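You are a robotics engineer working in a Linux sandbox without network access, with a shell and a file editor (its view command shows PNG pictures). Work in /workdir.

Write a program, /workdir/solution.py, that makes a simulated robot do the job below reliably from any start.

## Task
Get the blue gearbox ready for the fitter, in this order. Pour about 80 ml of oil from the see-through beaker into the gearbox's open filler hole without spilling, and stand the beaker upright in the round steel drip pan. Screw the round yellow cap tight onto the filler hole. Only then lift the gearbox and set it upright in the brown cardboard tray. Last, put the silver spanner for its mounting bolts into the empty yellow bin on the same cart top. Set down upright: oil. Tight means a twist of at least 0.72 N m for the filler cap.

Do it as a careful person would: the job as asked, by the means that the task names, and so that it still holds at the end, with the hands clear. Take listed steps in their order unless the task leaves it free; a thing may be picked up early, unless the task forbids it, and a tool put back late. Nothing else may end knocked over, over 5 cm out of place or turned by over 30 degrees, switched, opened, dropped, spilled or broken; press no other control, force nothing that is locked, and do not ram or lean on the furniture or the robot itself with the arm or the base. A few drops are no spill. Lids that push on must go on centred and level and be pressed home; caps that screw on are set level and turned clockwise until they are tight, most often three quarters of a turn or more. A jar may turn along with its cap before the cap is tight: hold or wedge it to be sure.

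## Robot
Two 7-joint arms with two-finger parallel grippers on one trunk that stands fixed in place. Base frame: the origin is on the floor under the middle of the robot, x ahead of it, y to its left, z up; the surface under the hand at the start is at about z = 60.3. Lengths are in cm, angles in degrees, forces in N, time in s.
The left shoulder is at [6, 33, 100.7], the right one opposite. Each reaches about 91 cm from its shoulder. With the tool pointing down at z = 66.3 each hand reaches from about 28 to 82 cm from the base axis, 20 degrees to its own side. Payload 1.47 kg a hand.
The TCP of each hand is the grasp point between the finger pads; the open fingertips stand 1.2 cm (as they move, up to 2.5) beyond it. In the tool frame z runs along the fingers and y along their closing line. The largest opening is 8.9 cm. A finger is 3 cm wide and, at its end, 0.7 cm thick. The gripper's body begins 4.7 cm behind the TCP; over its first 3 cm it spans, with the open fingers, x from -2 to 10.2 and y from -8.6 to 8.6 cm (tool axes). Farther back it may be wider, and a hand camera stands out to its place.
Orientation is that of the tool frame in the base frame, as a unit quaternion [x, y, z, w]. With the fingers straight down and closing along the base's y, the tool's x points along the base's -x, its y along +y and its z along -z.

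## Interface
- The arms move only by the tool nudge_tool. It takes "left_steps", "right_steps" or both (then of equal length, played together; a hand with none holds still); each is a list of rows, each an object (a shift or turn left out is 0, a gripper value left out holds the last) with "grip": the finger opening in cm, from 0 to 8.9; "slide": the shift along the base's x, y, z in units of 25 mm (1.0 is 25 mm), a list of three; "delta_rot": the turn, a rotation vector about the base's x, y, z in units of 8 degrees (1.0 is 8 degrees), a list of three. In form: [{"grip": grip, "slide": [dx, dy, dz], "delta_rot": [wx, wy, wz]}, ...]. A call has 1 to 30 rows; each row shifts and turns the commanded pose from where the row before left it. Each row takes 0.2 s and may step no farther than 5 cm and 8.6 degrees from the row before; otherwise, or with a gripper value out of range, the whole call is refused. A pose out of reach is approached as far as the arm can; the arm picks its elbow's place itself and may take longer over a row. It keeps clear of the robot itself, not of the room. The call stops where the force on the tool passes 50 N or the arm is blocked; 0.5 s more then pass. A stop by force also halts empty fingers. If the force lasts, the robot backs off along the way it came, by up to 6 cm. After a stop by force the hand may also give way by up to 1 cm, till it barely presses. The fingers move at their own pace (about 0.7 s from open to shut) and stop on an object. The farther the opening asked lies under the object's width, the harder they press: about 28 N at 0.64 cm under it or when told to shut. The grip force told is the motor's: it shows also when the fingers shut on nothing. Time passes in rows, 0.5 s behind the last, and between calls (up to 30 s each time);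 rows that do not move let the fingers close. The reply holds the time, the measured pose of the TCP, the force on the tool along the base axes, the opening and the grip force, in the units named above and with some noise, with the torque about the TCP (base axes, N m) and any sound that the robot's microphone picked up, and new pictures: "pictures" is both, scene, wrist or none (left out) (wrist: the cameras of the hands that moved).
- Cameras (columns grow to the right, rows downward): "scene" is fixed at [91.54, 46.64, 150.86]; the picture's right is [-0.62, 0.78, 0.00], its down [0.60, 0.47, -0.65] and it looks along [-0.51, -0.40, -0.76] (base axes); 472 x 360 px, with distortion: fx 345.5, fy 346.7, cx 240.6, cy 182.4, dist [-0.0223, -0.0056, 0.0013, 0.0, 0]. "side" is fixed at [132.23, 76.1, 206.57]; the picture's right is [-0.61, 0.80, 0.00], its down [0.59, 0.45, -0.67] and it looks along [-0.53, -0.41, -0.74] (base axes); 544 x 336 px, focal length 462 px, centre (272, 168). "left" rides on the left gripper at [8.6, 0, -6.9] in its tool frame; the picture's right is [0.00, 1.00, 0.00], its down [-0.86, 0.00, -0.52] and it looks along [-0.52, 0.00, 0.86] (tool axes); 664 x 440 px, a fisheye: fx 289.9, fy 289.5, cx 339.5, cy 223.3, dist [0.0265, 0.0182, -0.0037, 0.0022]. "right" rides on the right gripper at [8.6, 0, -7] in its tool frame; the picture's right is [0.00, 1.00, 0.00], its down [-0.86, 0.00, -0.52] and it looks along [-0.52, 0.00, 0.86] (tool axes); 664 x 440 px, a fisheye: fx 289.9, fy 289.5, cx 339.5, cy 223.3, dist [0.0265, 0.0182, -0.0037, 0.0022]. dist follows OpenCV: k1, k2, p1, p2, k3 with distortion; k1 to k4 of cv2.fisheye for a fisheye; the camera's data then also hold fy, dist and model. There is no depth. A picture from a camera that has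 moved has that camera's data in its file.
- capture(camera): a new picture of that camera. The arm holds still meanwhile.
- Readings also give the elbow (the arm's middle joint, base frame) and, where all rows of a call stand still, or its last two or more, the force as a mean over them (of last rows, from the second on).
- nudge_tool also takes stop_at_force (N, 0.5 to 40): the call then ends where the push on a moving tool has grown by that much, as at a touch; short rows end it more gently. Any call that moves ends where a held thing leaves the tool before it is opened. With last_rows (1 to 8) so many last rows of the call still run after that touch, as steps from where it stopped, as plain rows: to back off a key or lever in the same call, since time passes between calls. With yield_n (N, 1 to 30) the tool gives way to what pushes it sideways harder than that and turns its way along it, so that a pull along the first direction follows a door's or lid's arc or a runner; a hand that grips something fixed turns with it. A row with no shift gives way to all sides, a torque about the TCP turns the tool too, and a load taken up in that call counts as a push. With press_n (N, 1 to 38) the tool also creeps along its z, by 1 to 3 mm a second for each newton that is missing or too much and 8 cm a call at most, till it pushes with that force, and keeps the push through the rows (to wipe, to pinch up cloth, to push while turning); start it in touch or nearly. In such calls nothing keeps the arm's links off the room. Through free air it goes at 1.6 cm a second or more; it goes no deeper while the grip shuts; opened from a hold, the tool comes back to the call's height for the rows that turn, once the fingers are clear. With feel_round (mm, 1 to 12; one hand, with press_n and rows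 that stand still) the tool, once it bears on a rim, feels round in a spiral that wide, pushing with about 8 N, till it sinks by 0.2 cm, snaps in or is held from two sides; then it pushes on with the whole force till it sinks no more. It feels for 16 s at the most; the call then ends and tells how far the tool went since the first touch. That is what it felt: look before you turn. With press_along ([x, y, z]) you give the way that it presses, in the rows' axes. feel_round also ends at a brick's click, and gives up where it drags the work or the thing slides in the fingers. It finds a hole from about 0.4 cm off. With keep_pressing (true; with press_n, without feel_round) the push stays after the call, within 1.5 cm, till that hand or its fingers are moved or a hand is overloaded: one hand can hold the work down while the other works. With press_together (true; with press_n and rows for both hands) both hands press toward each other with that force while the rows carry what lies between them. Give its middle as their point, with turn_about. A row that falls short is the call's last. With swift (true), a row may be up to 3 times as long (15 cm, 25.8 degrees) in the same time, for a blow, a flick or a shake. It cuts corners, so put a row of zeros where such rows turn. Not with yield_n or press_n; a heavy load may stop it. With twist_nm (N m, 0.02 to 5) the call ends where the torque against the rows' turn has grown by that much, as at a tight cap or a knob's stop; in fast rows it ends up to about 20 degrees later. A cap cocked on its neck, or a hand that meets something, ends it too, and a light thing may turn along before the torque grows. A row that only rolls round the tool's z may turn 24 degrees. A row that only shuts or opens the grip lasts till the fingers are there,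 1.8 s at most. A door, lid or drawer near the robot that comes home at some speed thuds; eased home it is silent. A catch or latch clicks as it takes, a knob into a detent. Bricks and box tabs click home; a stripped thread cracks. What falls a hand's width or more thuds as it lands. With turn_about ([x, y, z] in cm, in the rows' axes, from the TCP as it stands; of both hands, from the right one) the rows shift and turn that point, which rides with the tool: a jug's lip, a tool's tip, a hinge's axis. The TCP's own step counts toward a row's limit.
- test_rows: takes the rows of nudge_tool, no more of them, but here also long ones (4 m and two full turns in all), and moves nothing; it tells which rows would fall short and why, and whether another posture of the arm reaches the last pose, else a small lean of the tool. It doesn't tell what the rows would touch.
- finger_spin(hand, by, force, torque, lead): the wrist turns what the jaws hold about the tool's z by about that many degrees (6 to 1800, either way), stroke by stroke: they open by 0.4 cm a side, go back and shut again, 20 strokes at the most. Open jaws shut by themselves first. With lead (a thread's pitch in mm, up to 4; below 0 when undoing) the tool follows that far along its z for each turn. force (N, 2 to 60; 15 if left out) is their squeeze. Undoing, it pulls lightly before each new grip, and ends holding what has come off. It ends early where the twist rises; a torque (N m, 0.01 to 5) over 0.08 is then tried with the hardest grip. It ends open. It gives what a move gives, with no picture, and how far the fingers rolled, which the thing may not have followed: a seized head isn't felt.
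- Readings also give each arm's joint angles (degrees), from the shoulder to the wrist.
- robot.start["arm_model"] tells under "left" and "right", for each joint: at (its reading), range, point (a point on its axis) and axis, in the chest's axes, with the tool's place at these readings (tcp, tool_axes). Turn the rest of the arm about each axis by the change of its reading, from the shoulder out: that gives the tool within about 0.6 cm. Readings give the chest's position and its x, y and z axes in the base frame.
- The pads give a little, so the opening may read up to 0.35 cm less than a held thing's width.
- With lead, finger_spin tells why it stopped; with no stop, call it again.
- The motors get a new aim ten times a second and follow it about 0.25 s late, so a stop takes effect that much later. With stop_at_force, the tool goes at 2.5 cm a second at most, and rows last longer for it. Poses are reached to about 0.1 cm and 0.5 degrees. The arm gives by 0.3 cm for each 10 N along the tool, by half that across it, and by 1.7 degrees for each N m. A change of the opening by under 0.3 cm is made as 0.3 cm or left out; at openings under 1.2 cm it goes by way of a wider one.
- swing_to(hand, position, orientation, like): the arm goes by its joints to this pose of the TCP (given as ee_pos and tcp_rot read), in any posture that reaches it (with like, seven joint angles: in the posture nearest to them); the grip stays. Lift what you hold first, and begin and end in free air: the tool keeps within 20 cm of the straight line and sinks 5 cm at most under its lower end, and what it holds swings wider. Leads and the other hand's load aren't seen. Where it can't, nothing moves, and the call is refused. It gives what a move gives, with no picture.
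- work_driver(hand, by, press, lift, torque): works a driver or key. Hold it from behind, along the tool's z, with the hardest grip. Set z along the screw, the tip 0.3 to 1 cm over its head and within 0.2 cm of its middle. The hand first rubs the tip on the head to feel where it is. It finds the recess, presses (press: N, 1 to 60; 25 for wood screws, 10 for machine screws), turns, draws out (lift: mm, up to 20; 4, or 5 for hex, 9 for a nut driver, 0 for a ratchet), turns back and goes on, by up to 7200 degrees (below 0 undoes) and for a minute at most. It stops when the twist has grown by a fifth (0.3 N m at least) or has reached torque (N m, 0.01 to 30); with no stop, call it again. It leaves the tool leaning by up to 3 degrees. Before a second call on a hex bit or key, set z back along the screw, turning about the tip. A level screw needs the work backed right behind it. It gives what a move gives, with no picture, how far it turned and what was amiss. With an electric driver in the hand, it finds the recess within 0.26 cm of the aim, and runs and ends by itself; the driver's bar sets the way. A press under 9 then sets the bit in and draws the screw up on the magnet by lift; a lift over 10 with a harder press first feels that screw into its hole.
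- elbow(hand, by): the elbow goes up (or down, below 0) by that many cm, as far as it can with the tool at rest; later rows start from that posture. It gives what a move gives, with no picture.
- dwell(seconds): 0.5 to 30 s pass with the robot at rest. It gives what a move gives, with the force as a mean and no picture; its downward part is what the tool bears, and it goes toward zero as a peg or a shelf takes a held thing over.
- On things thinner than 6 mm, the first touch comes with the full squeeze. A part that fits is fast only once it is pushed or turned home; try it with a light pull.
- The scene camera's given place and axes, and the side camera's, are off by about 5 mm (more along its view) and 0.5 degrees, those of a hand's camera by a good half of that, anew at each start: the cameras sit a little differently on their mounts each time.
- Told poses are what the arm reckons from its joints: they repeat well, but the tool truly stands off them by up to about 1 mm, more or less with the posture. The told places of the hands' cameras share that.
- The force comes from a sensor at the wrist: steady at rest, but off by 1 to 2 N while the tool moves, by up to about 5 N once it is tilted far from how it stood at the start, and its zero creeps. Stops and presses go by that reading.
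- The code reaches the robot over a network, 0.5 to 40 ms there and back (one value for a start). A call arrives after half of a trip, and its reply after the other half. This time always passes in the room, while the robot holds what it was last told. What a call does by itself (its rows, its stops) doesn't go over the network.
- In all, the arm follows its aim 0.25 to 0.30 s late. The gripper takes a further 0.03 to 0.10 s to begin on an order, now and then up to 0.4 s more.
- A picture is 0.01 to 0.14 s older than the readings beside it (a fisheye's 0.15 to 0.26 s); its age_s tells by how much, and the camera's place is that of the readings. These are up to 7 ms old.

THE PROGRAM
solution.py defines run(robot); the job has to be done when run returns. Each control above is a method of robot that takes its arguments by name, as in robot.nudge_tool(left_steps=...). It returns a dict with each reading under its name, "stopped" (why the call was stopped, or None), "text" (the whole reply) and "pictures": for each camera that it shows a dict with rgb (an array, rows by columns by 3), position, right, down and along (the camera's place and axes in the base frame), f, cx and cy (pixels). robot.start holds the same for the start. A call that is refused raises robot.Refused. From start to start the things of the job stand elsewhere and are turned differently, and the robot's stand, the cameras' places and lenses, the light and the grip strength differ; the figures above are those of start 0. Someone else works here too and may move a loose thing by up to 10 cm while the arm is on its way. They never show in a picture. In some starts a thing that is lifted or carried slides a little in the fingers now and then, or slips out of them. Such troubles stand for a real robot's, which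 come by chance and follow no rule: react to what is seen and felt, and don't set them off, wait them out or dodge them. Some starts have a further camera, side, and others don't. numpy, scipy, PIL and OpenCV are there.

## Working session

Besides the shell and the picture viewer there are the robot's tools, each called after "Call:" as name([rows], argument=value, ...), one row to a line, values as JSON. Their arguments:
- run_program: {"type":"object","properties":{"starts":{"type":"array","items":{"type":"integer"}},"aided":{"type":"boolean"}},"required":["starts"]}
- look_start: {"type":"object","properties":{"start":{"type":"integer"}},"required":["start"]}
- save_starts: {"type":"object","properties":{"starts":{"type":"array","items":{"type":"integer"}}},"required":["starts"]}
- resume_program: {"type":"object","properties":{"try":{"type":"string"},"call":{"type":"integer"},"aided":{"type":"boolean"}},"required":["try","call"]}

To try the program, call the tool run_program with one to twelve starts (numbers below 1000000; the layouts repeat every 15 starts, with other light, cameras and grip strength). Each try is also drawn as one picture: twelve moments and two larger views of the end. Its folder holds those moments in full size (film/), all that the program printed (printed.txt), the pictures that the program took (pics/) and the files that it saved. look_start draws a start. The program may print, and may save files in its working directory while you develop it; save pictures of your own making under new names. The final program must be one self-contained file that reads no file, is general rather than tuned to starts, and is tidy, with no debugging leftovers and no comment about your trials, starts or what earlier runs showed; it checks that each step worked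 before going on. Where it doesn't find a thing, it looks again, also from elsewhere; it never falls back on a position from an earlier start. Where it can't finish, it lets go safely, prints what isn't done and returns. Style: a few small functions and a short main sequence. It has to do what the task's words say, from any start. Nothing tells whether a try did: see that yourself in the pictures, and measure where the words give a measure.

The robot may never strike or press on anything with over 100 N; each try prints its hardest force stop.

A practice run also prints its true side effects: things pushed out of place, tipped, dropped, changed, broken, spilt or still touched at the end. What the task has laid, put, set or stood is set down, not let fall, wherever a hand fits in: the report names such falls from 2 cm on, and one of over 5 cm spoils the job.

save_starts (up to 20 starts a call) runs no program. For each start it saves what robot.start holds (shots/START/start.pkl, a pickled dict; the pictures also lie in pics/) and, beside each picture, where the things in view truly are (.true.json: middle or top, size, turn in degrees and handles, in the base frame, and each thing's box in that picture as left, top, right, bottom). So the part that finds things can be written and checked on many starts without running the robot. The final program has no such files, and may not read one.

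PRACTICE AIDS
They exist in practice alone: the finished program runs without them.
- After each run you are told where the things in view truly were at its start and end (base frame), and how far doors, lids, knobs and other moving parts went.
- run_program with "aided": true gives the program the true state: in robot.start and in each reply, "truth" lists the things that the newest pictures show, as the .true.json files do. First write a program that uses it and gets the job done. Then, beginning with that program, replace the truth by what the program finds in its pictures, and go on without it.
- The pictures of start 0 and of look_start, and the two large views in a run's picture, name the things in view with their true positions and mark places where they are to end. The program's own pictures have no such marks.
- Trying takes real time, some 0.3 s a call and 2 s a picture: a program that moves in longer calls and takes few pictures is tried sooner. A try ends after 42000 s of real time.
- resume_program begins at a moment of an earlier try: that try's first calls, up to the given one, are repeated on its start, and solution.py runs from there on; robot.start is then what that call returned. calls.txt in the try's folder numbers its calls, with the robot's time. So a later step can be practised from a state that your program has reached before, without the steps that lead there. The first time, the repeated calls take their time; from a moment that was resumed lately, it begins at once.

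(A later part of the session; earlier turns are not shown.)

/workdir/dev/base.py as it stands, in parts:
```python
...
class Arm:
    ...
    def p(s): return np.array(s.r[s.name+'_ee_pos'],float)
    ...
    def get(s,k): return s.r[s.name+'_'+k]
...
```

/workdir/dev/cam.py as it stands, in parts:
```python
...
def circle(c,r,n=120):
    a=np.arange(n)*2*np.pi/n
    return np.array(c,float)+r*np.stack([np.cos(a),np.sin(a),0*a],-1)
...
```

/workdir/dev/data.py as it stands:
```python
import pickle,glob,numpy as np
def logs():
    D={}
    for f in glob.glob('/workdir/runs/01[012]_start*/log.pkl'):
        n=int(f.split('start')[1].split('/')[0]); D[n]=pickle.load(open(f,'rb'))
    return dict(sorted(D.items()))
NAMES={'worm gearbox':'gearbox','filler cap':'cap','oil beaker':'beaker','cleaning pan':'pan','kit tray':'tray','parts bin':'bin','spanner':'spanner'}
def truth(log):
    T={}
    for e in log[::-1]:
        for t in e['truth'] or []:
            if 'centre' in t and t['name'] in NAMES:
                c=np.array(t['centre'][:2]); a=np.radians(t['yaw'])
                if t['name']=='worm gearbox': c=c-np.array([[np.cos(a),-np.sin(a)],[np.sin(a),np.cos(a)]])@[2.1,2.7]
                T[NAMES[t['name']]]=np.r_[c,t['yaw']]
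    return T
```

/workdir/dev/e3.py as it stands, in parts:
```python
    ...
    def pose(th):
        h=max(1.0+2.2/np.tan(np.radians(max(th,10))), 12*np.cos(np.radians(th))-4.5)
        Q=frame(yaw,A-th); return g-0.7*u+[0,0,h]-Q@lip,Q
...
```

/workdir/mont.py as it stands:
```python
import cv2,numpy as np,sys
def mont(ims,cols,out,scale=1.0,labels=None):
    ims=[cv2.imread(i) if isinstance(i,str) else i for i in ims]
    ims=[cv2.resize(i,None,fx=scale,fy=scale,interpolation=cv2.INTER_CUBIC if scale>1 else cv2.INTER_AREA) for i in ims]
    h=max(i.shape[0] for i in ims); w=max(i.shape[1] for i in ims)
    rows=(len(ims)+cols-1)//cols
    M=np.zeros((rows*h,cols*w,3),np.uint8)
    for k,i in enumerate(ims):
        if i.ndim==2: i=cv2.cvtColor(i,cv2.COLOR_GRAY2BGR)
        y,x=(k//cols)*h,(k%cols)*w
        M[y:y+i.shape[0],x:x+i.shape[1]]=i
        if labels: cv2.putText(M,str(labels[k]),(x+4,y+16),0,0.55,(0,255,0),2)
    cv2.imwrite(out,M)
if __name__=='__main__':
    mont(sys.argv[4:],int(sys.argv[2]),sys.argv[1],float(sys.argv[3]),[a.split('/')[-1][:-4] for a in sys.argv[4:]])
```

View /workdir/v/a.png

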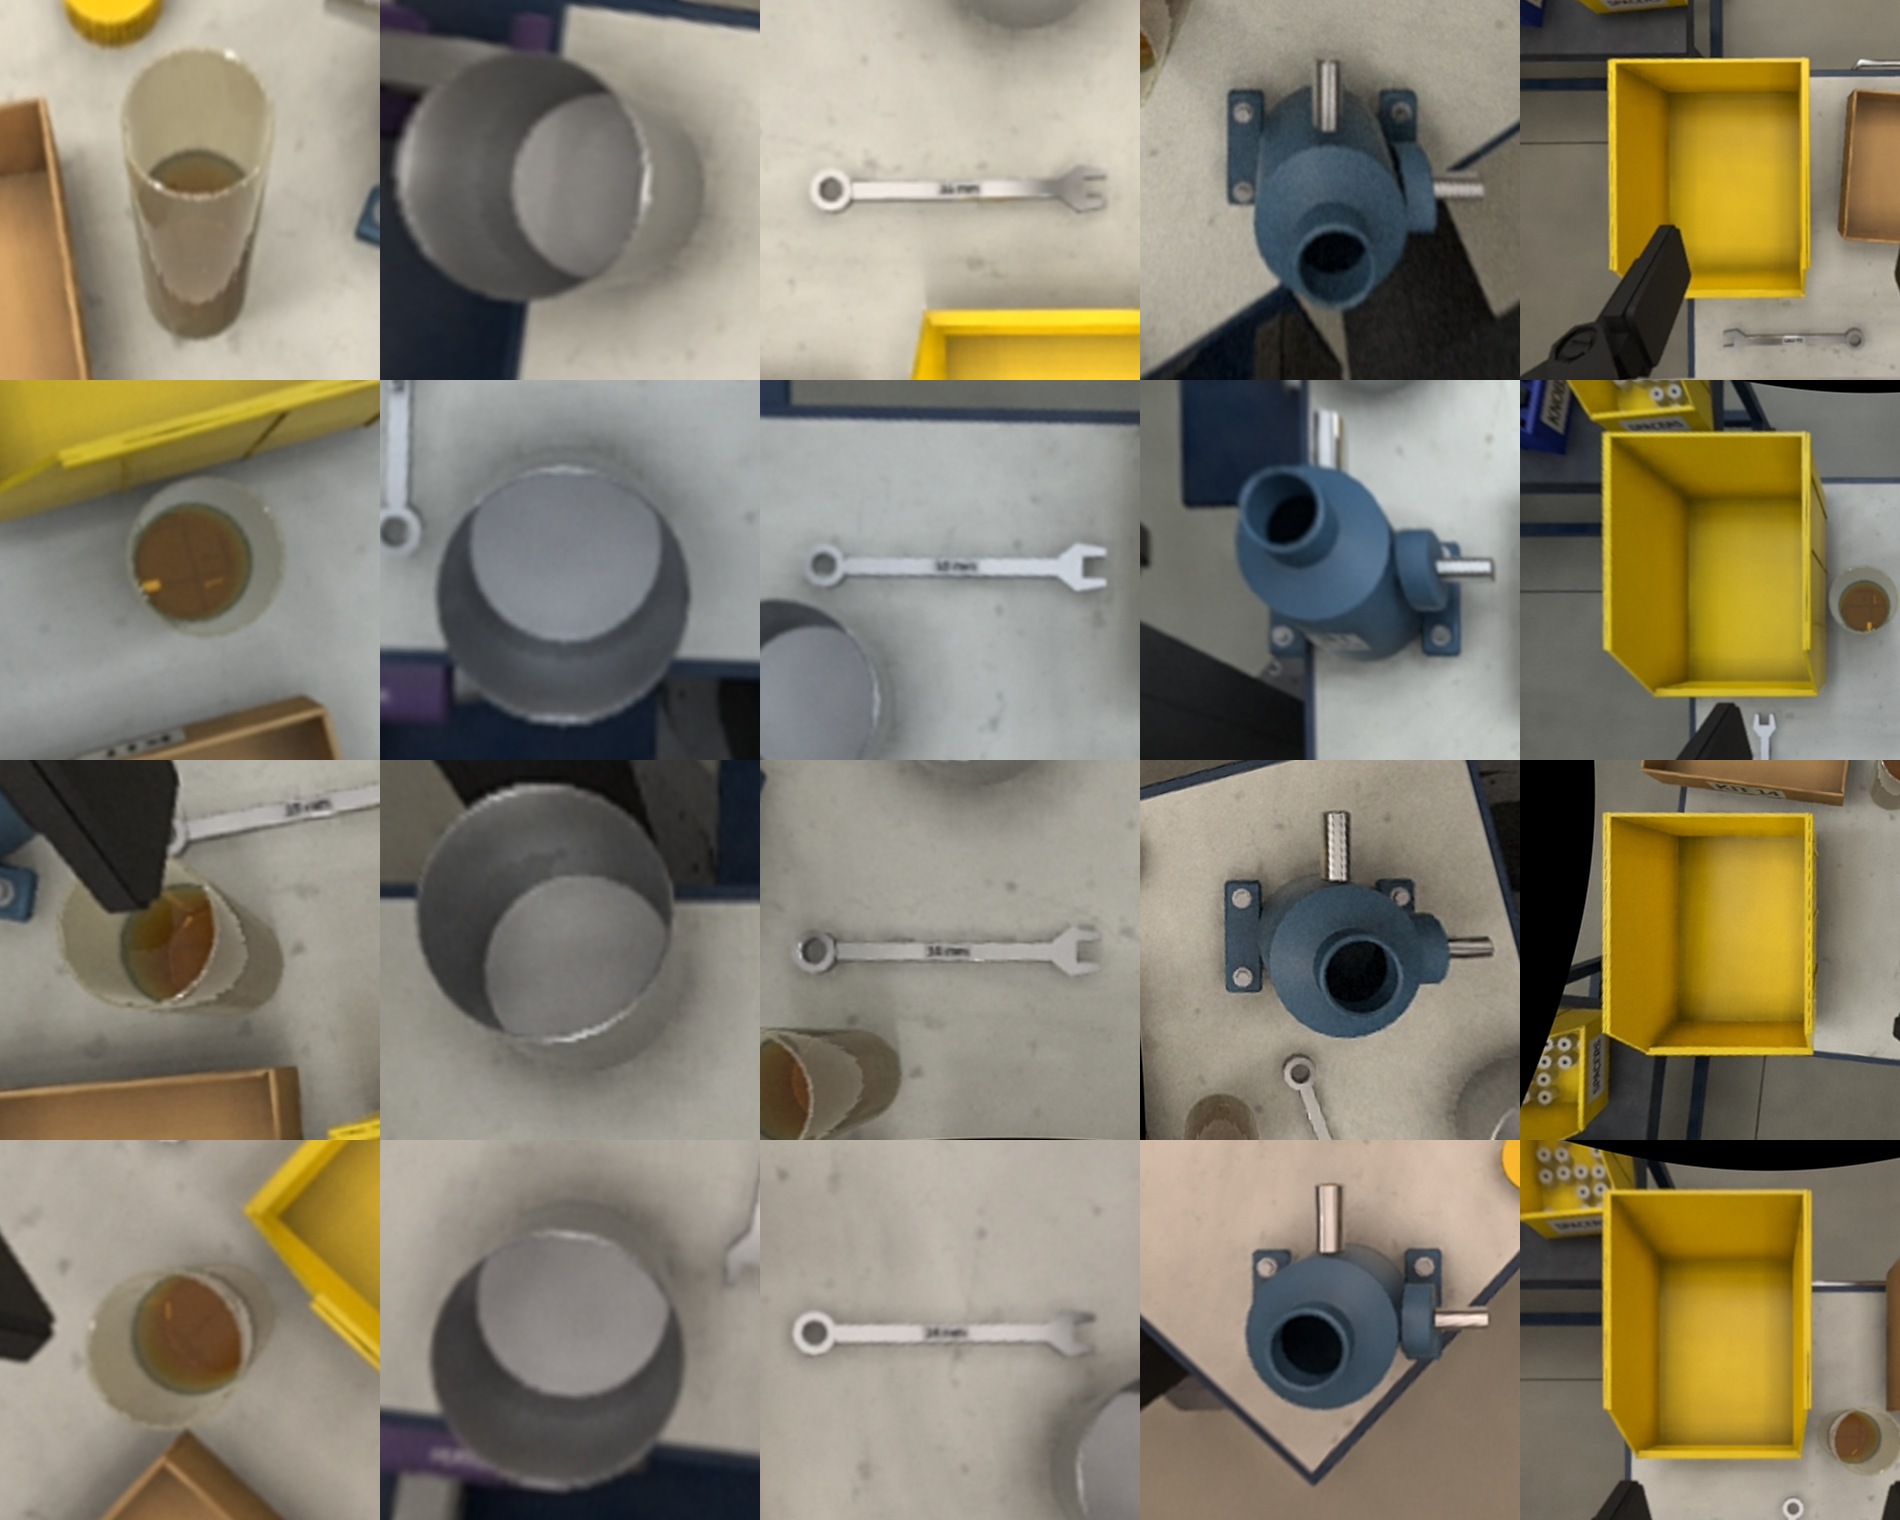

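```bash
mkdir -p /workdir/src; cd /workdir; cat > src/a_head.py <<'E'
"""Fill, cap and pack a gearbox, then put its spanner away.

Lengths are in cm, angles in degrees, forces in N. A thing's pose is (x, y, yaw).
"""
from itertools import product

import cv2
import numpy as np
from scipy.ndimage import map_coordinates
from scipy.optimize import brentq, least_squares
from scipy.spatial.transform import Rotation

TABLE = 60.3
FLOOR = TABLE + 0.4          # inside the pan, the tray and the bin
NECK_TOP = TABLE + 11.76
HOLE_RADIUS, BODY_RADIUS, CAP_RADIUS = 2.345, 5.6, 3.18
BEAKER_HEIGHT, RIM_RADIUS = 12.0, 3.5
OPEN = 8.9


class Failed(Exception):
    """A step did not work."""


# ---------------------------------------------------------------- geometry

def frame(yaw, tilt=0.0, roll=0.0):
    """Tool axes: camera side facing `yaw`, fingers leaning that way by `tilt`, rolled about it."""
    angles = np.stack(np.broadcast_arrays(yaw, roll, -np.asarray(tilt, float)), -1)
    axes = Rotation.from_euler("ZXY", angles.reshape(-1, 3), degrees=True).as_matrix() * [1, -1, -1]
    return axes.reshape(angles.shape[:-1] + (3, 3))


def turn(yaw):
    return frame(yaw) * [1, -1, -1]


def wrap(angle):
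    return (angle + 180) % 360 - 180


def at(pose, z):
    return np.array([pose[0], pose[1], z])


def placed(points, pose):
    """Points given in a thing's own axes, in the base frame."""
    return np.asarray(points, float) @ turn(pose[2]).T + at(pose, 0)


def ramp(value, low, high):
    return np.clip((value - low) / (high - low), 0, 1)


E
cat > src/b_vision.py <<'E'
# ---------------------------------------------------------------- what things look like

def ring(radius, z, x=0.0, y=0.0, count=24):
    """A level circle as (point, tangent) pairs."""
    a = np.linspace(0, 2 * np.pi, count, endpoint=False)
    c, s = np.cos(a), np.sin(a)
    return np.stack([np.c_[x + radius * c, y + radius * s, z + 0 * a], np.c_[-s, c, 0 * a]], 1)


def lines(z, *corners, step=1.0):
    """A level polyline and its mirror image across the x axis, as (point, tangent) pairs."""
    pairs = []
    for a, b in zip(corners, corners[1:]):
        a, b = np.append(a, z), np.append(b, z)
        count = max(1, round(np.linalg.norm(b - a) / step))
        pairs += [(a + (b - a) * (i + 0.5) / count, (b - a) / np.linalg.norm(b - a)) for i in range(count)]
    return np.concatenate([pairs, np.array(pairs) * [1, -1, 1]])


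def quarter_turned(edges):
    return edges @ turn(90).T


T = TABLE
HOUSING = [ring(BODY_RADIUS, T + 8.3),
           lines(T + 1, (5.4, 5), (8.4, 5), (8.4, 2.8)), lines(T + 1, (-5.4, 5), (-8.4, 5), (-8.4, 0)),
           lines(T + 5.5, (8.6, 0.65), (12.6, 0.65), (12.6, 0), step=0.7),
           quarter_turned(lines(T + 5.7, (6.5, 1), (11, 1), (11, 0), step=0.7))]
HOUSING_COLOURS = [("blue", 1, ring(4.4, T + 9.2, count=8)), ("blue", 0.5, ring(0.8, T + 7, x=7, count=4)),
                   ("blue", -0.3, lines(T + 5.7, (10, 0), (12, 0)))]

# name: (the turn after which it looks alike, outlines, [(colour, weight, where)])
LOOKS = {
    "gearbox": (360, HOUSING + [ring(HOLE_RADIUS, NECK_TOP)], HOUSING_COLOURS),
    "capped gearbox": (360, HOUSING + [ring(CAP_RADIUS, NECK_TOP + 0.45)], HOUSING_COLOURS),
    "cap": (0, [ring(CAP_RADIUS, T + 1.55, count=48)],
            [("yellow", 1, ring(2, T + 1.5, count=8)), ("yellow", -1, ring(4.4, T + 1.5, count=8))]),
    "beaker": (0, [ring(RIM_RADIUS, T + BEAKER_HEIGHT, count=48), ring(3.2, T + 0.1)],
               [("tan", 0.5, ring(1.5, T + 3, count=6)), ("tan", 0.3, ring(1.5, T + 9, count=6)),
                ("brown", -0.5, ring(5.5, T + 3, count=6))]),
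    "pan": (0, [ring(6.1, T + 6, count=48), ring(5.5, FLOOR)], [("grey", 0.3, ring(3, T + 2, count=6))]),
    "tray": (180, [lines(T + 5, (-12.8, 0), (-12.8, 9.8), (12.8, 9.8), (12.8, 0), step=1.3)],
             [("brown", 1, lines(T + 5, (-11, 0), (-11, 8), (11, 8), (11, 0), step=5)),
              ("brown", -0.5, lines(T + 5, (-15, 0), (-15, 12), (15, 12), (15, 0), step=6))]),
    "bin": (360, [quarter_turned(lines(T + 13, (-8.3, 9.8), (13.4, 9.8), (13.4, 0), step=1.3)),
                  quarter_turned(lines(T + 7.5, (-13.4, 9.5), (-13.4, 0), step=1.3))],
            [("yellow", 1, lines(T + 11, (-8, 0), (-8, 11), (8, 11), (8, 0), step=5))]),
    "spanner": (360, [ring(1.55, T + 0.8, x=-8.85, count=16), ring(0.8, T + 0.8, x=-8.85, count=8),
                      lines(T + 0.6, (-7, 0.65), (6.3, 0.65), step=1.1),
                      lines(T + 0.6, (6.5, 0.65), (8, 1.6), (10.4, 1.5), step=0.6),
                      lines(T + 0.6, (10.4, 0.8), (8.6, 0.8), (8.6, 0), step=0.6)],
                [("grey", 0.5, lines(T + 0.6, (-7, 0), (7, 0), step=3))]),
}


# ---------------------------------------------------------------- seeing

class View:
    """A hand camera's picture, white-balanced on the gripper's body at its lower edge."""

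    def __init__(self, picture, mount):
        self.camera, self.mount = picture, mount
        rgb = cv2.GaussianBlur(picture["rgb"].astype(np.float32), (0, 0), 0.8) + 4
        column = int(picture["cx"])
        white = np.median(rgb[-15:-2, column - 60:column + 60], (0, 1))
        r, g, b = np.moveaxis(np.log(rgb / white), -1, 0)
        self.image = np.dstack([(r + g + b) / 3, (r + g) / 2 - b, r - g])    # light, yellowness, redness

    def pixels(self, points, mount=None):
        """Where points show; `mount` is the camera's shift and turn from its nominal place."""
        c, mount = self.camera, self.mount if mount is None else mount
        local = (points - c["position"]) @ np.array([c["right"], c["down"], c["along"]]).T - mount[:3]
        local = local @ Rotation.from_rotvec(mount[3:], degrees=True).as_matrix()
        across = np.hypot(local[..., 0], local[..., 1]) + 1e-9
        angle = np.arctan2(across, local[..., 2])
        scale = angle * np.polyval([*c["dist"][::-1], 1], angle ** 2) / across
        return local[..., :2] * scale[..., None] * [c["f"], c["fy"]] + [c["cx"], c["cy"]]

    def sample(self, pixels):
        rows, columns = pixels[..., 1], pixels[..., 0]
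        return np.stack([map_coordinates(self.image[..., i], [rows, columns], order=1, cval=np.nan)
                         for i in range(3)], -1)


def colours(image):
    """How well each pixel fits each colour, from 0 to 1."""
    light, yellowness, redness = np.moveaxis(image, -1, 0)
    yellow = ramp(yellowness - 2 * redness, 0.35, 0.65)
    return {"yellow": yellow,
            "brown": ramp(redness, 0.08, 0.16) * (1 - yellow),
            "tan": ramp(yellowness, 0.0, 0.15) * (1 - yellow),
            "blue": ramp(-yellowness - redness, 0.3, 0.55) * ramp(light, -2.0, -1.5),
            "grey": ramp(abs(yellowness) + abs(redness), 0.45, 0.25) * ramp(light, -1.4, -0.9)}


def level_maps(views, xs, ys, z):
    """Colours and edge directions (as doubled angles) of the plane at height z, over all views."""
    plane = np.dstack(np.meshgrid(xs, ys, z, indexing="ij"))
    maps, seen = {}, 0
    for view in views:
        pixels = view.pixels(plane).astype(np.float32)
        image = cv2.remap(view.image, pixels, None, cv2.INTER_LINEAR, borderValue=(np.nan,) * 3)
        along_x, along_y = np.gradient(image, axis=(0, 1))
        slope = along_x + 1j * along_y
        layers = dict(colours(image), edge=(slope ** 2).sum(-1) / ((abs(slope) ** 2).sum(-1) + 0.03 ** 2))
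        seen = seen + (image[..., 0] > -2.0)
        for key, layer in layers.items():
            maps[key] = maps.get(key, 0) + np.nan_to_num(layer)
    return {key: gaussian_filter(layer / np.sqrt(np.maximum(seen, 1) * len(views)), 1.0)[::2, ::2]
            for key, layer in maps.items()}


def search(views, look, low, high, lift=0.0):
    """The pose between the corners low and high at which the outlines and colours fit best."""
    period, outlines, patches = LOOKS[look]
    cell, border = 0.4, 50
    xs, ys = (np.arange(a - border * cell, b + border * cell, cell / 2) for a, b in zip(low, high))
    edges = np.concatenate(outlines)
    terms = [("edge", point, -complex(t[0], -t[1]) ** 2 / len(edges)) for point, t in edges]
    terms += [(colour, point, weight / len(where) / 2) for colour, weight, where in patches for point in where[:, 0]]
    maps = {z: level_maps(views, xs, ys, z + lift) for z in {point[2] for _, point, _ in terms}}
    best = (-np.inf, None)
    for yaw in range(0, max(period, 1), 4):
        spin, score = np.exp(1j * np.radians(yaw)), 0
        for key, (x, y, z), weight in terms:
            offset = complex(x, y) * spin / cell
            i, j = round(offset.real), round(offset.imag)
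            layer = maps[z][key][border + i:i - border, border + j:j - border]
            score = score + (layer * np.complex64(weight / spin ** 2)).real if key == "edge" else score + layer * weight
        i, j = np.unravel_index(score.argmax(), score.shape)
        if score[i, j] > best[0]:
            best = (score[i, j], np.array([low[0] + i * cell, low[1] + j * cell, yaw]))
    return best


def nearest_edges(view, edges, mount, reach):
    """For each outline point the edge nearby in the picture: its pixel, its normal and its strength."""
    pixels = view.pixels(edges[:, 0], mount)
    normals = (view.pixels(edges[:, 0] + 0.05 * edges[:, 1], mount) - pixels) @ [[0, 1], [-1, 0]]
    normals /= np.linalg.norm(normals, axis=1, keepdims=True)
    steps = np.arange(-reach - 0.8, reach + 0.81, 0.2)
    profile = view.sample(pixels[:, None] + steps[:, None] * normals[:, None])
    contrast = np.nan_to_num(np.linalg.norm(profile[:, 8:] - profile[:, :-8], axis=-1))
    steps = steps[4:-4]
    peak = np.zeros_like(contrast)
    peak[:, 1:-1] = contrast[:, 1:-1] * (contrast[:, 1:-1] >= np.maximum(contrast[:, 2:], contrast[:, :-2]))
    pick = (np.sqrt(peak) * np.exp(-(steps / reach) ** 2)).argmax(1)
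    return pixels + steps[pick, None] * normals, normals, ramp(peak[np.arange(len(pick)), pick], 0.02, 0.08)


def fit_outline(views, model, guess, spread, reaches=(8, 5, 3, 2)):
    """Fit model(values) -> (outline, camera mount or None) to the views' edges.

    Gives the values and, for each view, the share of the outline that lies on an edge.
    """
    values = guess = np.array(guess, float)

    def misses(values, found):
        edges, mount = model(values)
        return [((view.pixels(edges[:, 0], mount) - pixels) * normals).sum(1)
                for view, (pixels, normals, _) in zip(views, found)]

    for reach in reaches:
        found = [nearest_edges(view, *model(values), reach) for view in views]
        strength = np.concatenate([f[2] for f in found])
        values = least_squares(lambda v: np.r_[np.concatenate(misses(v, found)) * strength, (v - guess) / spread],
                               values, loss="cauchy", f_scale=reach / 3, max_nfev=15).x
    return values, np.array([np.mean((abs(miss) < 1.5) * f[2]) for miss, f in zip(misses(values, found), found)])


def refine(views, look, pose, lift=0.0):
    edges = np.concatenate(LOOKS[look][1])
    return fit_outline(views, lambda p: (edges @ turn(p[2]).T + [at(p, lift), np.zeros(3)], None), pose, [2, 2, 10])


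E
sed -i 's/import map_coordinates/import gaussian_filter, map_coordinates/' src/a_head.py
cat > dev/t_survey.py <<'E'
import sys,time; sys.path[:0]=['/workdir/dev','/workdir']
exec(open('/workdir/src/a_head.py').read()+open('/workdir/src/b_vision.py').read())
import data
np.set_printoptions(precision=2,suppress=True,linewidth=170)
D=data.logs()
names=sys.argv[1].split(',')
for name in names:
    for n,log in D.items():
        tr=data.truth(log); V=[View(e['pic'],np.zeros(6)) for e in log[:4]]
        t0=time.time(); s,p=search(V,name,(20,-38),(92,50)); q,share=refine(V,name,p)
        per=LOOKS[name][0]; e=q-tr[name]; e[2]=(e[2]+per/2)%per-per/2 if per else 0
        print(name,n,round(float(s),2),'coarse',(p-tr[name])[:2],'fine',e,share,round(time.time()-t0,1),'<<<<' if np.hypot(*e[:2])>1 or abs(e[2])>3 else '')
E
export OMP_NUM_THREADS=1; (python3 dev/t_survey.py cap,beaker,pan,tray > /tmp/o1 2>&1 & python3 dev/t_survey.py gearbox,bin,spanner > /tmp/o2 2>&1; wait); cat /tmp/o1 /tmp/o2
```

```text
<string>:159: RuntimeWarning: invalid value encountered in divide
cap 0 1.12 coarse [0.4 0.8] fine [0.21 0.36 0.  ] [0.13 1.   0.33 0.92] 0.8 
cap 1 1.27 coarse [0.2 0.2] fine [0.4  0.33 0.  ] [0.56 0.26 0.67 1.  ] 0.6 
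cap 2 1.24 coarse [0.3 0.4] fine [0.28 0.02 0.  ] [0.54 1.   0.65 0.19] 0.7 
cap 3 1.4 coarse [0.4 0.3] fine [0.25 0.19 0.  ] [0.31 0.92 0.54 1.  ] 0.8 
cap 4 1.34 coarse [-0.1  0.2] fine [0.01 0.4  0.  ] [0.96 0.21 0.94 1.  ] 0.8 
cap 5 1.34 coarse [0.2 0.3] fine [0.49 0.16 0.  ] [0.33 0.19 0.69 0.98] 0.8 
cap 6 1.26 coarse [-0.1  0. ] fine [-0.28  0.12  0.  ] [0.57 0.4  0.96 1.  ] 0.7 
cap 7 1.38 coarse [0.1 0.4] fine [0.13 0.28 0.  ] [0.73 1.   0.94 0.25] 0.8 
cap 8 1.38 coarse [0.5 0.6] fine [0.43 0.42 0.  ] [0.96 0.79 0.9  1.  ] 0.7 
cap 9 1.4 coarse [0.1 0.2] fine [0.36 0.05 0.  ] [0.98 1.   0.83 1.  ] 0.9 
cap 10 1.38 coarse [ 0.2 -0.1] fine [0.38 0.22 0.  ] [0.98 0.27 0.96 1.  ] 0.8 
cap 11 1.34 coarse [0.6 0.2] fine [ 0.6  -0.13  0.  ] [0.5  1.   0.5  0.73] 0.9 
cap 12 1.11 coarse [-0.2  0.4] fine [-0.46  0.66  0.  ] [0.55 0.21 0.46 1.  ] 0.8 
cap 13 1.41 coarse [-0.2 -0.1] fine [-0.17 -0.08  0.  ] [0.96 0.5  0.92 0.92] 0.8 
cap 14 1.38 coarse [-0.2  0.4] fine [-0.08  0.25  0.  ] [0.77 0.35 0.92 0.92] 0.8 
beaker 0 0.61 coarse [0.  0.6] fine [-0.06  0.54  0.  ] [0.28 0.72 0.35 0.69] 1.7 
beaker 1 0.62 coarse [ 0.  -0.2] fine [ 0.07 -0.03  0.  ] [0.66 0.72 0.3  0.52] 1.8 
beaker 2 0.61 coarse [-0.2  0.2] fine [-0.07  0.53  0.  ] [0.74 0.24 0.74 0.22] 1.6 
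beaker 3 0.71 coarse [0.5 0.6] fine [0.48 0.75 0.  ] [0.   0.33 0.46 0.62] 1.7 
beaker 4 0.54 coarse [ 0.1 -0.1] fine [0.03 0.12 0.  ] [0.71 0.32 0.35 0.4 ] 1.7 
beaker 5 0.8 coarse [-0.2  0.1] fine [-0.05 -0.    0.  ] [0.51 0.41 0.79 0.34] 1.7 
beaker 6 0.65 coarse [-0.4  0. ] fine [-0.29 -0.01  0.  ] [0.3  0.77 0.55 0.71] 1.7 
beaker 7 0.64 coarse [0.2 0.1] fine [ 0.24 -0.04  0.  ] [0.   0.   0.69 0.54] 1.7 
beaker 8 0.77 coarse [0.2 0.3] fine [0.4  0.57 0.  ] [0.08 0.67 0.41 0.79] 1.7 
beaker 9 0.7 coarse [0.1 0.1] fine [ 0.18 -0.03  0.  ] [0.84 0.7  0.59 0.67] 1.8 
beaker 10 0.66 coarse [0.3 0. ] fine [0.24 0.18 0.  ] [0.67 0.44 0.56 0.44] 1.7 
beaker 11 0.66 coarse [0.3 0.2] fine [0.12 0.17 0.  ] [0.67 0.27 0.52 0.58] 1.8 
beaker 12 0.65 coarse [-0.3  0.1] fine [-0.42  0.39  0.  ] [0.17 0.37 0.4  0.78] 1.6 
beaker 13 0.86 coarse [-0.3 -0.4] fine [-0.18 -0.48  0.  ] [0.74 0.63 0.83 0.61] 1.4 
beaker 14 0.6 coarse [-0.2  0. ] fine [-0.19  0.17  0.  ] [0.61 0.44 0.59 0.51] 1.7 
pan 0 0.46 coarse [0.1 0.5] fine [0.05 0.33 0.  ] [0.83 0.74 0.   0.22] 1.4 
pan 1 0.43 coarse [ 0.4 -0.2] fine [ 0.01 -0.12  0.  ] [0.61 0.76 0.03 0.31] 1.4 
pan 2 0.34 coarse [ 0.6 -1.6] fine [ 0.59 -1.78  0.  ] [0.2  0.88 0.18 0.29] 1.4 <<<<
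pan 3 0.59 coarse [0.4 0.3] fine [0.13 0.26 0.  ] [0.8  0.84 0.44 0.49] 1.3 
pan 4 0.4 coarse [0.2 0.2] fine [0.1  0.33 0.  ] [0.75 0.58 0.04 0.42] 1.2 
pan 5 0.45 coarse [ 0.1 -0.8] fine [-0.15 -0.28  0.  ] [0.57 0.58 0.15 0.57] 1.3 
pan 6 0.5 coarse [-0.2  0. ] fine [-0.24  0.03  0.  ] [0.71 0.8  0.59 0.44] 1.3 
pan 7 0.53 coarse [0.5 0.1] fine [0.36 0.01 0.  ] [0.89 0.68 0.12 0.59] 1.4 
pan 8 0.5 coarse [0.6 0.3] fine [0.45 0.19 0.  ] [0.8  0.84 0.36 0.46] 1.4 
pan 9 0.52 coarse [0.3 0.2] fine [0.22 0.11 0.  ] [0.68 0.83 0.37 0.11] 1.3 
pan 10 0.37 coarse [0.6 0.1] fine [0.39 0.13 0.  ] [0.75 0.53 0.07 0.34] 1.2 
pan 11 0.47 coarse [0.3 0. ] fine [0.46 0.17 0.  ] [0.7  0.81 0.12 0.12] 1.2 
pan 12 0.55 coarse [-0.2  0. ] fine [-0.24  0.14  0.  ] [0.77 0.83 0.44 0.54] 1.1 
pan 13 0.45 coarse [ 0.  -0.4] fine [-0.18 -0.38  0.  ] [0.6  0.81 0.3  0.29] 1.2 
pan 14 0.5 coarse [-0.3  0.1] fine [-0.42  0.08  0.  ] [0.62 0.68 0.29 0.17] 1.3 
tray 0 0.97 coarse [0.  1.1] fine [-0.14  0.63  0.49] [0.33 0.48 0.39 0.8 ] 0.8 
tray 1 1.01 coarse [-0.1  0.1] fine [-0.    0.35  0.07] [0.26 0.26 0.78 0.75] 0.9 
tray 2 0.86 coarse [0.  0.5] fine [0.07 0.21 0.5 ] [0.31 0.   0.59 0.47] 0.8 
tray 3 1.07 coarse [0.2 0.2] fine [0.07 0.13 0.08] [0.38 0.44 0.6  0.9 ] 0.9 
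tray 4 0.93 coarse [-0.3  0.4] fine [-0.1   0.44 -0.15] [0.41 0.03 0.96 0.51] 0.9 
tray 5 0.9 coarse [-0.1  0.3] fine [-0.23  0.14  0.38] [0.13 0.17 0.78 0.64] 0.9 
tray 6 0.92 coarse [-0.3  0. ] fine [-0.1  -0.11  0.21] [0.07 0.   0.93 0.82] 0.9 
tray 7 0.93 coarse [0.  0.4] fine [-0.03  0.54 -0.48] [0.35 0.   0.9  0.75] 0.9 
tray 8 0.93 coarse [0.3 0.4] fine [0.21 0.44 0.33] [0.19 0.   0.96 0.85] 0.9 
tray 9 1.1 coarse [0.3 0.1] fine [0.11 0.14 0.41] [0.47 0.35 0.93 0.89] 0.9 
tray 10 0.98 coarse [-0.1  0.3] fine [ 0.1   0.25 -0.14] [0.26 0.21 0.97 0.68] 0.8 
tray 11 1.0 coarse [0.3 0.2] fine [ 0.47 -0.06  0.41] [0.42 0.31 0.67 1.  ] 0.8 
tray 12 0.86 coarse [-0.4  0.2] fine [-0.44  0.18 -1.37] [0.12 0.   0.75 0.6 ] 0.8 
tray 13 1.05 coarse [-0.3 -0.5] fine [-0.32 -0.5  -0.27] [0.29 0.29 0.72 0.96] 0.9 
tray 14 0.88 coarse [-0.5  0.3] fine [-0.24  0.38  0.88] [0.19 0.12 0.87 0.69] 0.8 
<string>:159: RuntimeWarning: invalid value encountered in divide
gearbox 0 0.77 coarse [0.16 0.55] fine [-0.03  0.32 -0.57] [0.48 0.81 0.05 0.21] 3.5 
gearbox 1 0.99 coarse [0.17 0.09] fine [-0.09  0.   -0.65] [0.62 0.84 0.33 0.68] 3.5 
gearbox 2 0.76 coarse [ 0.57 -0.1 ] fine [ 0.47 -0.48  1.46] [0.46 0.63 0.44 0.17] 3.9 
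gearbox 3 0.9 coarse [0.25 0.06] fine [0.29 0.3  0.68] [0.87 0.72 0.23 0.31] 4.0 
gearbox 4 0.82 coarse [0.13 0.32] fine [ 0.04  0.14 -1.29] [0.76 0.51 0.05 0.12] 3.8 
gearbox 5 0.96 coarse [-0.09  0.04] fine [ 0.04  0.08 -0.01] [0.65 0.58 0.62 0.55] 4.1 
gearbox 6 1.1 coarse [-0.53  0.04] fine [-0.48  0.15 -0.29] [0.61 0.91 0.54 0.79] 4.0 
gearbox 7 0.77 coarse [0.3  0.38] fine [ 0.11  0.21 -0.49] [0.76 0.74 0.1  0.13] 4.2 
gearbox 8 1.11 coarse [0.41 0.31] fine [ 0.54  0.29 -0.18] [0.77 0.81 0.54 0.51] 4.1 
gearbox 9 1.08 coarse [ 0.04 -0.11] fine [ 0.2   0.12 -1.33] [0.65 0.86 0.58 0.78] 3.4 
gearbox 10 0.78 coarse [ 0.44 -0.05] fine [ 0.26 -0.08 -0.35] [0.79 0.81 0.27 0.33] 3.9 
gearbox 11 0.95 coarse [ 0.6  -0.23] fine [ 0.39 -0.13  0.65] [0.83 0.85 0.45 0.37] 3.8 
gearbox 12 1.06 coarse [-0.35  0.14] fine [-0.7   0.39  0.01] [0.58 0.86 0.51 0.62] 4.0 
gearbox 13 0.8 coarse [-0.08 -0.16] fine [-0.18 -0.08 -0.63] [0.6  0.77 0.27 0.23] 4.1 
gearbox 14 0.81 coarse [-0.21 -0.2 ] fine [-0.42 -0.14 -0.92] [0.8  0.76 0.5  0.29] 3.9 
bin 0 1.05 coarse [-0.2  0.2] fine [-0.16  0.23  2.04] [0.25 0.27 0.67 0.71] 2.1 
bin 1 0.92 coarse [ 0.  -0.1] fine [-0.37  0.12 -0.03] [0.12 0.17 0.96 0.9 ] 1.9 
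bin 2 0.82 coarse [-0.3  0. ] fine [-0.59  0.03  0.13] [0.   0.07 0.83 0.29] 1.9 
bin 3 0.93 coarse [0.2 0.1] fine [0.52 0.17 0.12] [0.19 0.05 0.83 0.59] 1.9 
bin 4 1.0 coarse [-0.3  0. ] fine [-0.11 -0.15 -0.42] [0.   0.29 0.83 0.77] 1.9 
bin 5 1.04 coarse [-0.4 -0.3] fine [-0.65 -0.43  0.29] [0.02 0.14 0.86 0.69] 1.9 
bin 6 0.82 coarse [0.  0.1] fine [ 0.02 -0.26 -0.63] [0.   0.06 0.57 0.94] 1.7 
bin 7 0.97 coarse [0.4 0. ] fine [ 0.3  -0.24  3.32] [0.19 0.21 0.53 0.59] 2.1 <<<<
bin 8 0.99 coarse [0.3 0.8] fine [0.06 0.57 0.02] [0.02 0.08 0.55 0.81] 2.1 
bin 9 1.03 coarse [0.1 0.3] fine [ 0.07  0.33 -1.01] [0.12 0.17 0.52 0.82] 2.1 
bin 10 0.91 coarse [ 0.2 -0.1] fine [ 0.14 -0.28  1.32] [0.05 0.32 0.57 0.64] 2.1 
bin 11 0.94 coarse [0.2 0.2] fine [ 0.11 -0.24  0.18] [0.   0.14 0.67 0.74] 2.0 
bin 12 0.91 coarse [-0.8  0.6] fine [-1.1   0.48 -0.03] [0.   0.18 0.41 0.92] 2.0 <<<<
bin 13 0.98 coarse [ 0.  -0.3] fine [ 0.18 -0.15  0.14] [0.23 0.3  0.48 0.69] 2.1 
bin 14 0.92 coarse [-0.4  0.2] fine [-0.53 -0.07 -0.22] [0.04 0.23 0.56 0.69] 2.2 
spanner 0 0.58 coarse [0.4 0.4] fine [0.32 0.29 1.77] [0.61 0.76 0.56 0.72] 1.6 
spanner 1 0.69 coarse [ 0.3 -0.2] fine [ 0.25 -0.05 -0.15] [0.84 0.92 0.67 0.75] 1.6 
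spanner 2 0.57 coarse [ 14.5 -33.3] fine [ 14.74 -33.4   25.75] [0.43 0.04 0.52 0.15] 1.5 <<<<
spanner 3 0.63 coarse [0.1 0.3] fine [ 0.28  0.33 -0.28] [0.81 0.56 0.85 0.7 ] 1.6 
spanner 4 0.58 coarse [0.1 0.2] fine [0.23 0.27 0.42] [0.87 0.36 0.73 0.52] 1.5 
spanner 5 0.6 coarse [0.2 0. ] fine [-0.03  0.    0.38] [0.85 0.77 0.59 0.39] 1.5 
spanner 6 0.58 coarse [-0.1 -0.4] fine [-0.12 -0.13  0.29] [0.74 0.69 0.67 0.73] 1.6 
spanner 7 0.55 coarse [26.6  9.3] fine [ 26.54   9.84 161.45] [0.2  0.4  0.44 0.53] 1.7 <<<<
spanner 8 0.69 coarse [0.5 0.4] fine [0.36 0.24 0.59] [0.8  0.98 0.86 0.65] 1.5 
spanner 9 0.59 coarse [  9.1 -46. ] fine [   9.26  -45.73 -155.92] [0.47 0.37 0.5  0.35] 1.5 <<<<
spanner 10 0.68 coarse [ 0.4 -0.2] fine [ 0.43 -0.05 -0.59] [0.83 0.67 0.8  0.83] 1.5 
spanner 11 0.63 coarse [0.3 0.2] fine [ 0.35 -0.02 -0.13] [0.83 0.93 0.77 0.62] 1.7 
spanner 12 0.68 coarse [-0.3  0. ] fine [-0.11  0.26 -0.16] [0.75 0.59 0.59 0.76] 1.7 
spanner 13 0.65 coarse [-0.1 -0.6] fine [-0.12 -0.42  0.27] [0.79 0.61 0.7  0.84] 1.6 
spanner 14 0.59 coarse [ 28.2 -32.9] fine [ 28.37 -33.4  -74.14] [0.24 0.41 0.42 0.42] 1.7 <<<<
```

```bash
cd /workdir; sed -i 's|    normals /= np.linalg.norm(normals, axis=1, keepdims=True)|    normals /= np.linalg.norm(normals, axis=1, keepdims=True) + 1e-9|' src/b_vision.py; cat > dev/t_cal.py <<'E'
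import sys,time,pickle; sys.path[:0]=['/workdir/dev','/workdir']
exec(open('/workdir/src/a_head.py').read()+open('/workdir/src/b_vision.py').read())
import data
from mont import mont
np.set_printoptions(precision=2,suppress=True,linewidth=170)
D=data.logs(); M={}; ims=[]
def draw(v,edges,mount=None,sc=2,crop=440):
    im=cv2.resize(v.camera['rgb'][:,:,::-1],None,fx=sc,fy=sc,interpolation=cv2.INTER_CUBIC); uv=(v.pixels(edges[:,0],mount)+.5)*sc-.5
    for p in uv: cv2.circle(im,(int(round(p[0])),int(round(p[1]))),1,(0,0,255),-1)
    m=uv.mean(0).astype(int); x=int(np.clip(m[0]-crop//2,0,im.shape[1]-crop)); y=int(np.clip(m[1]-crop//2,0,im.shape[0]-crop))
    return im[y:y+crop,x:x+crop].copy()
if __name__=='__main__':
  for n,log in D.items():
    tr=data.truth(log)['gearbox']
    for hand in ('left','right'):
        V=[View(e['pic'],np.zeros(6)) for e in log if e['tag']=='cal' and e['hand']==hand]
        def model(v): return np.concatenate([ring(v[8],v[9],v[0],v[1],count=48),ring(v[10],v[11],v[0],v[1],count=48)]),v[2:8]
        x,sh=fit_outline(V,model,[tr[0]+.2,tr[1]-.2,0,0,0,0,0,0,HOLE_RADIUS,NECK_TOP,5.6,68.6],[1,1,.3,.3,.5,.3,.3,.3,1,.001,1,1],(12,8,5,3,2))
        print(n,hand,x[:2]-tr[:2],x[2:8],x[8:],sh); M[n,hand]=x[2:8]
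        if n in (2,6) and hand=='right': ims+=[draw(v,*model(x)) for v in V]
  pickle.dump(M,open('/workdir/dev/mounts.pkl','wb')); mont(ims,5,'/workdir/v/a.png',.9)
E
OMP_NUM_THREADS=1 python3 dev/t_cal.py
```

```text
0 left [-0.08 -0.02] [ 0.16  0.07 -0.75  0.07  0.18  0.55] [ 2.32 72.06  5.55 68.68] [0.98 0.99 0.91 0.94 0.94]
0 right [-0.07 -0.04] [ 0.06  0.04  0.2  -0.14  0.45 -0.07] [ 2.34 72.06  5.58 68.7 ] [0.92 0.99 0.97 0.98 1.  ]
1 left [-0.18  0.01] [-0.33  0.06 -0.3  -0.27  0.21  0.25] [ 2.33 72.06  5.57 68.66] [0.98 0.99 0.98 0.89 0.91]
1 right [-0.18 -0.02] [-0.03 -0.21 -0.12 -0.49 -0.04 -0.12] [ 2.33 72.06  5.56 68.69] [0.98 0.93 0.94 0.97 0.98]
2 left [ 0.03 -0.08] [ 0.31 -0.26  0.02 -0.15  0.17  0.18] [ 2.33 72.06  5.56 68.68] [0.96 0.93 0.99 0.93 0.97]
2 right [ 0.08 -0.15] [-0.06  0.21 -0.36 -0.5  -0.21 -0.08] [ 2.3  72.06  5.53 68.64] [0.95 1.   0.94 0.95 0.98]
3 left [ 0.08 -0.04] [ 0.24  0.19  0.2  -0.11  0.39 -0.14] [ 2.32 72.06  5.55 68.69] [0.94 0.99 0.97 0.98 0.95]
3 right [ 0.22 -0.05] [ 0.1  -0.36  0.56 -0.51  0.07  0.09] [ 2.33 72.06  5.56 68.67] [0.89 0.96 0.94 0.92 0.99]
4 left [0.12 0.05] [ 0.12  0.14  0.23 -0.19  0.31 -0.24] [ 2.34 72.06  5.57 68.68] [0.99 0.97 0.98 0.99 0.95]
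4 right [0.09 0.07] [-0.09 -0.22 -0.59  0.14 -0.04 -0.02] [ 2.33 72.06  5.59 68.64] [0.95 0.94 0.97 0.97 0.98]
5 left [-0.03  0.13] [ 0.08 -0.17  0.03 -0.11  0.12  0.18] [ 2.3  72.06  5.54 68.64] [0.96 0.91 0.93 0.95 0.94]
5 right [0.05 0.1 ] [-0.07 -0.18 -0.63 -0.23  0.08  0.28] [ 2.33 72.06  5.57 68.66] [0.94 0.94 0.98 0.95 0.99]
6 left [-0.16 -0.  ] [-0.04 -0.2   0.55 -0.23  0.25 -0.51] [ 2.33 72.06  5.54 68.69] [0.99 0.99 0.98 0.9  0.95]
6 right [-0.22 -0.01] [ 0.08 -0.15  0.12  0.05  0.12  0.13] [ 2.35 72.06  5.58 68.7 ] [0.99 0.98 0.98 0.99 0.97]
7 left [-0.01 -0.05] [-0.07 -0.   -0.12 -0.05  0.29 -0.27] [ 2.33 72.06  5.54 68.72] [0.98 1.   0.98 0.96 0.97]
7 right [-0.09  0.02] [ 0.21 -0.05 -0.18 -0.41  0.09 -0.04] [ 2.31 72.06  5.55 68.64] [0.94 0.94 0.92 0.95 0.97]
8 left [ 0.2  -0.09] [ 0.16  0.1   0.36 -0.    0.03  0.  ] [ 2.32 72.06  5.55 68.65] [0.95 0.95 0.97 0.95 0.91]
8 right [ 0.13 -0.14] [ 0.19  0.28  0.15 -0.15  0.31 -0.01] [ 2.35 72.06  5.59 68.67] [0.94 0.97 0.94 0.95 0.96]
9 left [-0.05 -0.01] [ 0.07 -0.24  0.47 -0.36  0.12 -0.01] [ 2.35 72.06  5.56 68.71] [0.99 0.97 0.97 0.95 0.97]
9 right [0.01 0.01] [ 0.07  0.06  0.36 -0.09 -0.15 -0.  ] [ 2.34 72.06  5.58 68.68] [0.95 0.94 0.96 0.98 0.97]
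10 left [-0.04  0.02] [ 0.28  0.2   0.18 -0.34  0.04 -0.31] [ 2.34 72.06  5.55 68.7 ] [0.99 0.96 0.99 0.95 0.94]
10 right [-0.05  0.  ] [-0.27  0.26 -0.07  0.02  0.29 -0.19] [ 2.32 72.06  5.55 68.67] [0.93 0.98 0.99 0.99 0.98]
11 left [ 0.12 -0.09] [-0.09  0.13  0.1  -0.16  0.47  0.03] [ 2.33 72.06  5.56 68.68] [0.95 0.98 0.95 0.98 0.95]
11 right [ 0.18 -0.06] [-0.34  0.12  0.63 -0.23  0.41  0.21] [ 2.36 72.06  5.59 68.7 ] [0.98 0.98 0.98 0.96 0.97]
12 left [-0.08  0.04] [ 0.15 -0.32 -0.06 -0.24 -0.38  0.14] [ 2.33 72.06  5.56 68.65] [0.99 0.98 0.98 0.93 0.95]
12 right [-0.24  0.04] [ 0.09 -0.36 -0.06  0.12  0.49 -0.21] [ 2.33 72.06  5.55 68.7 ] [0.96 0.91 0.94 0.93 0.98]
13 left [ 0.06 -0.19] [-0.34 -0.18  0.28  0.3  -0.06 -0.11] [ 2.3  72.06  5.53 68.69] [0.98 1.   0.94 0.87 0.94]
13 right [ 0.04 -0.09] [-0.06 -0.33 -0.21  0.11  0.06 -0.17] [ 2.31 72.06  5.56 68.65] [0.95 0.96 0.96 0.93 0.98]
14 left [ 0.04 -0.17] [ 0.31 -0.29  0.2   0.23  0.25  0.15] [ 2.33 72.06  5.56 68.68] [0.98 0.96 0.94 0.9  0.96]
14 right [-0.1 -0.1] [ 0.24 -0.29 -0.18  0.14 -0.07  0.12] [ 2.32 72.06  5.55 68.67] [0.92 0.96 0.96 0.92 0.98]
```

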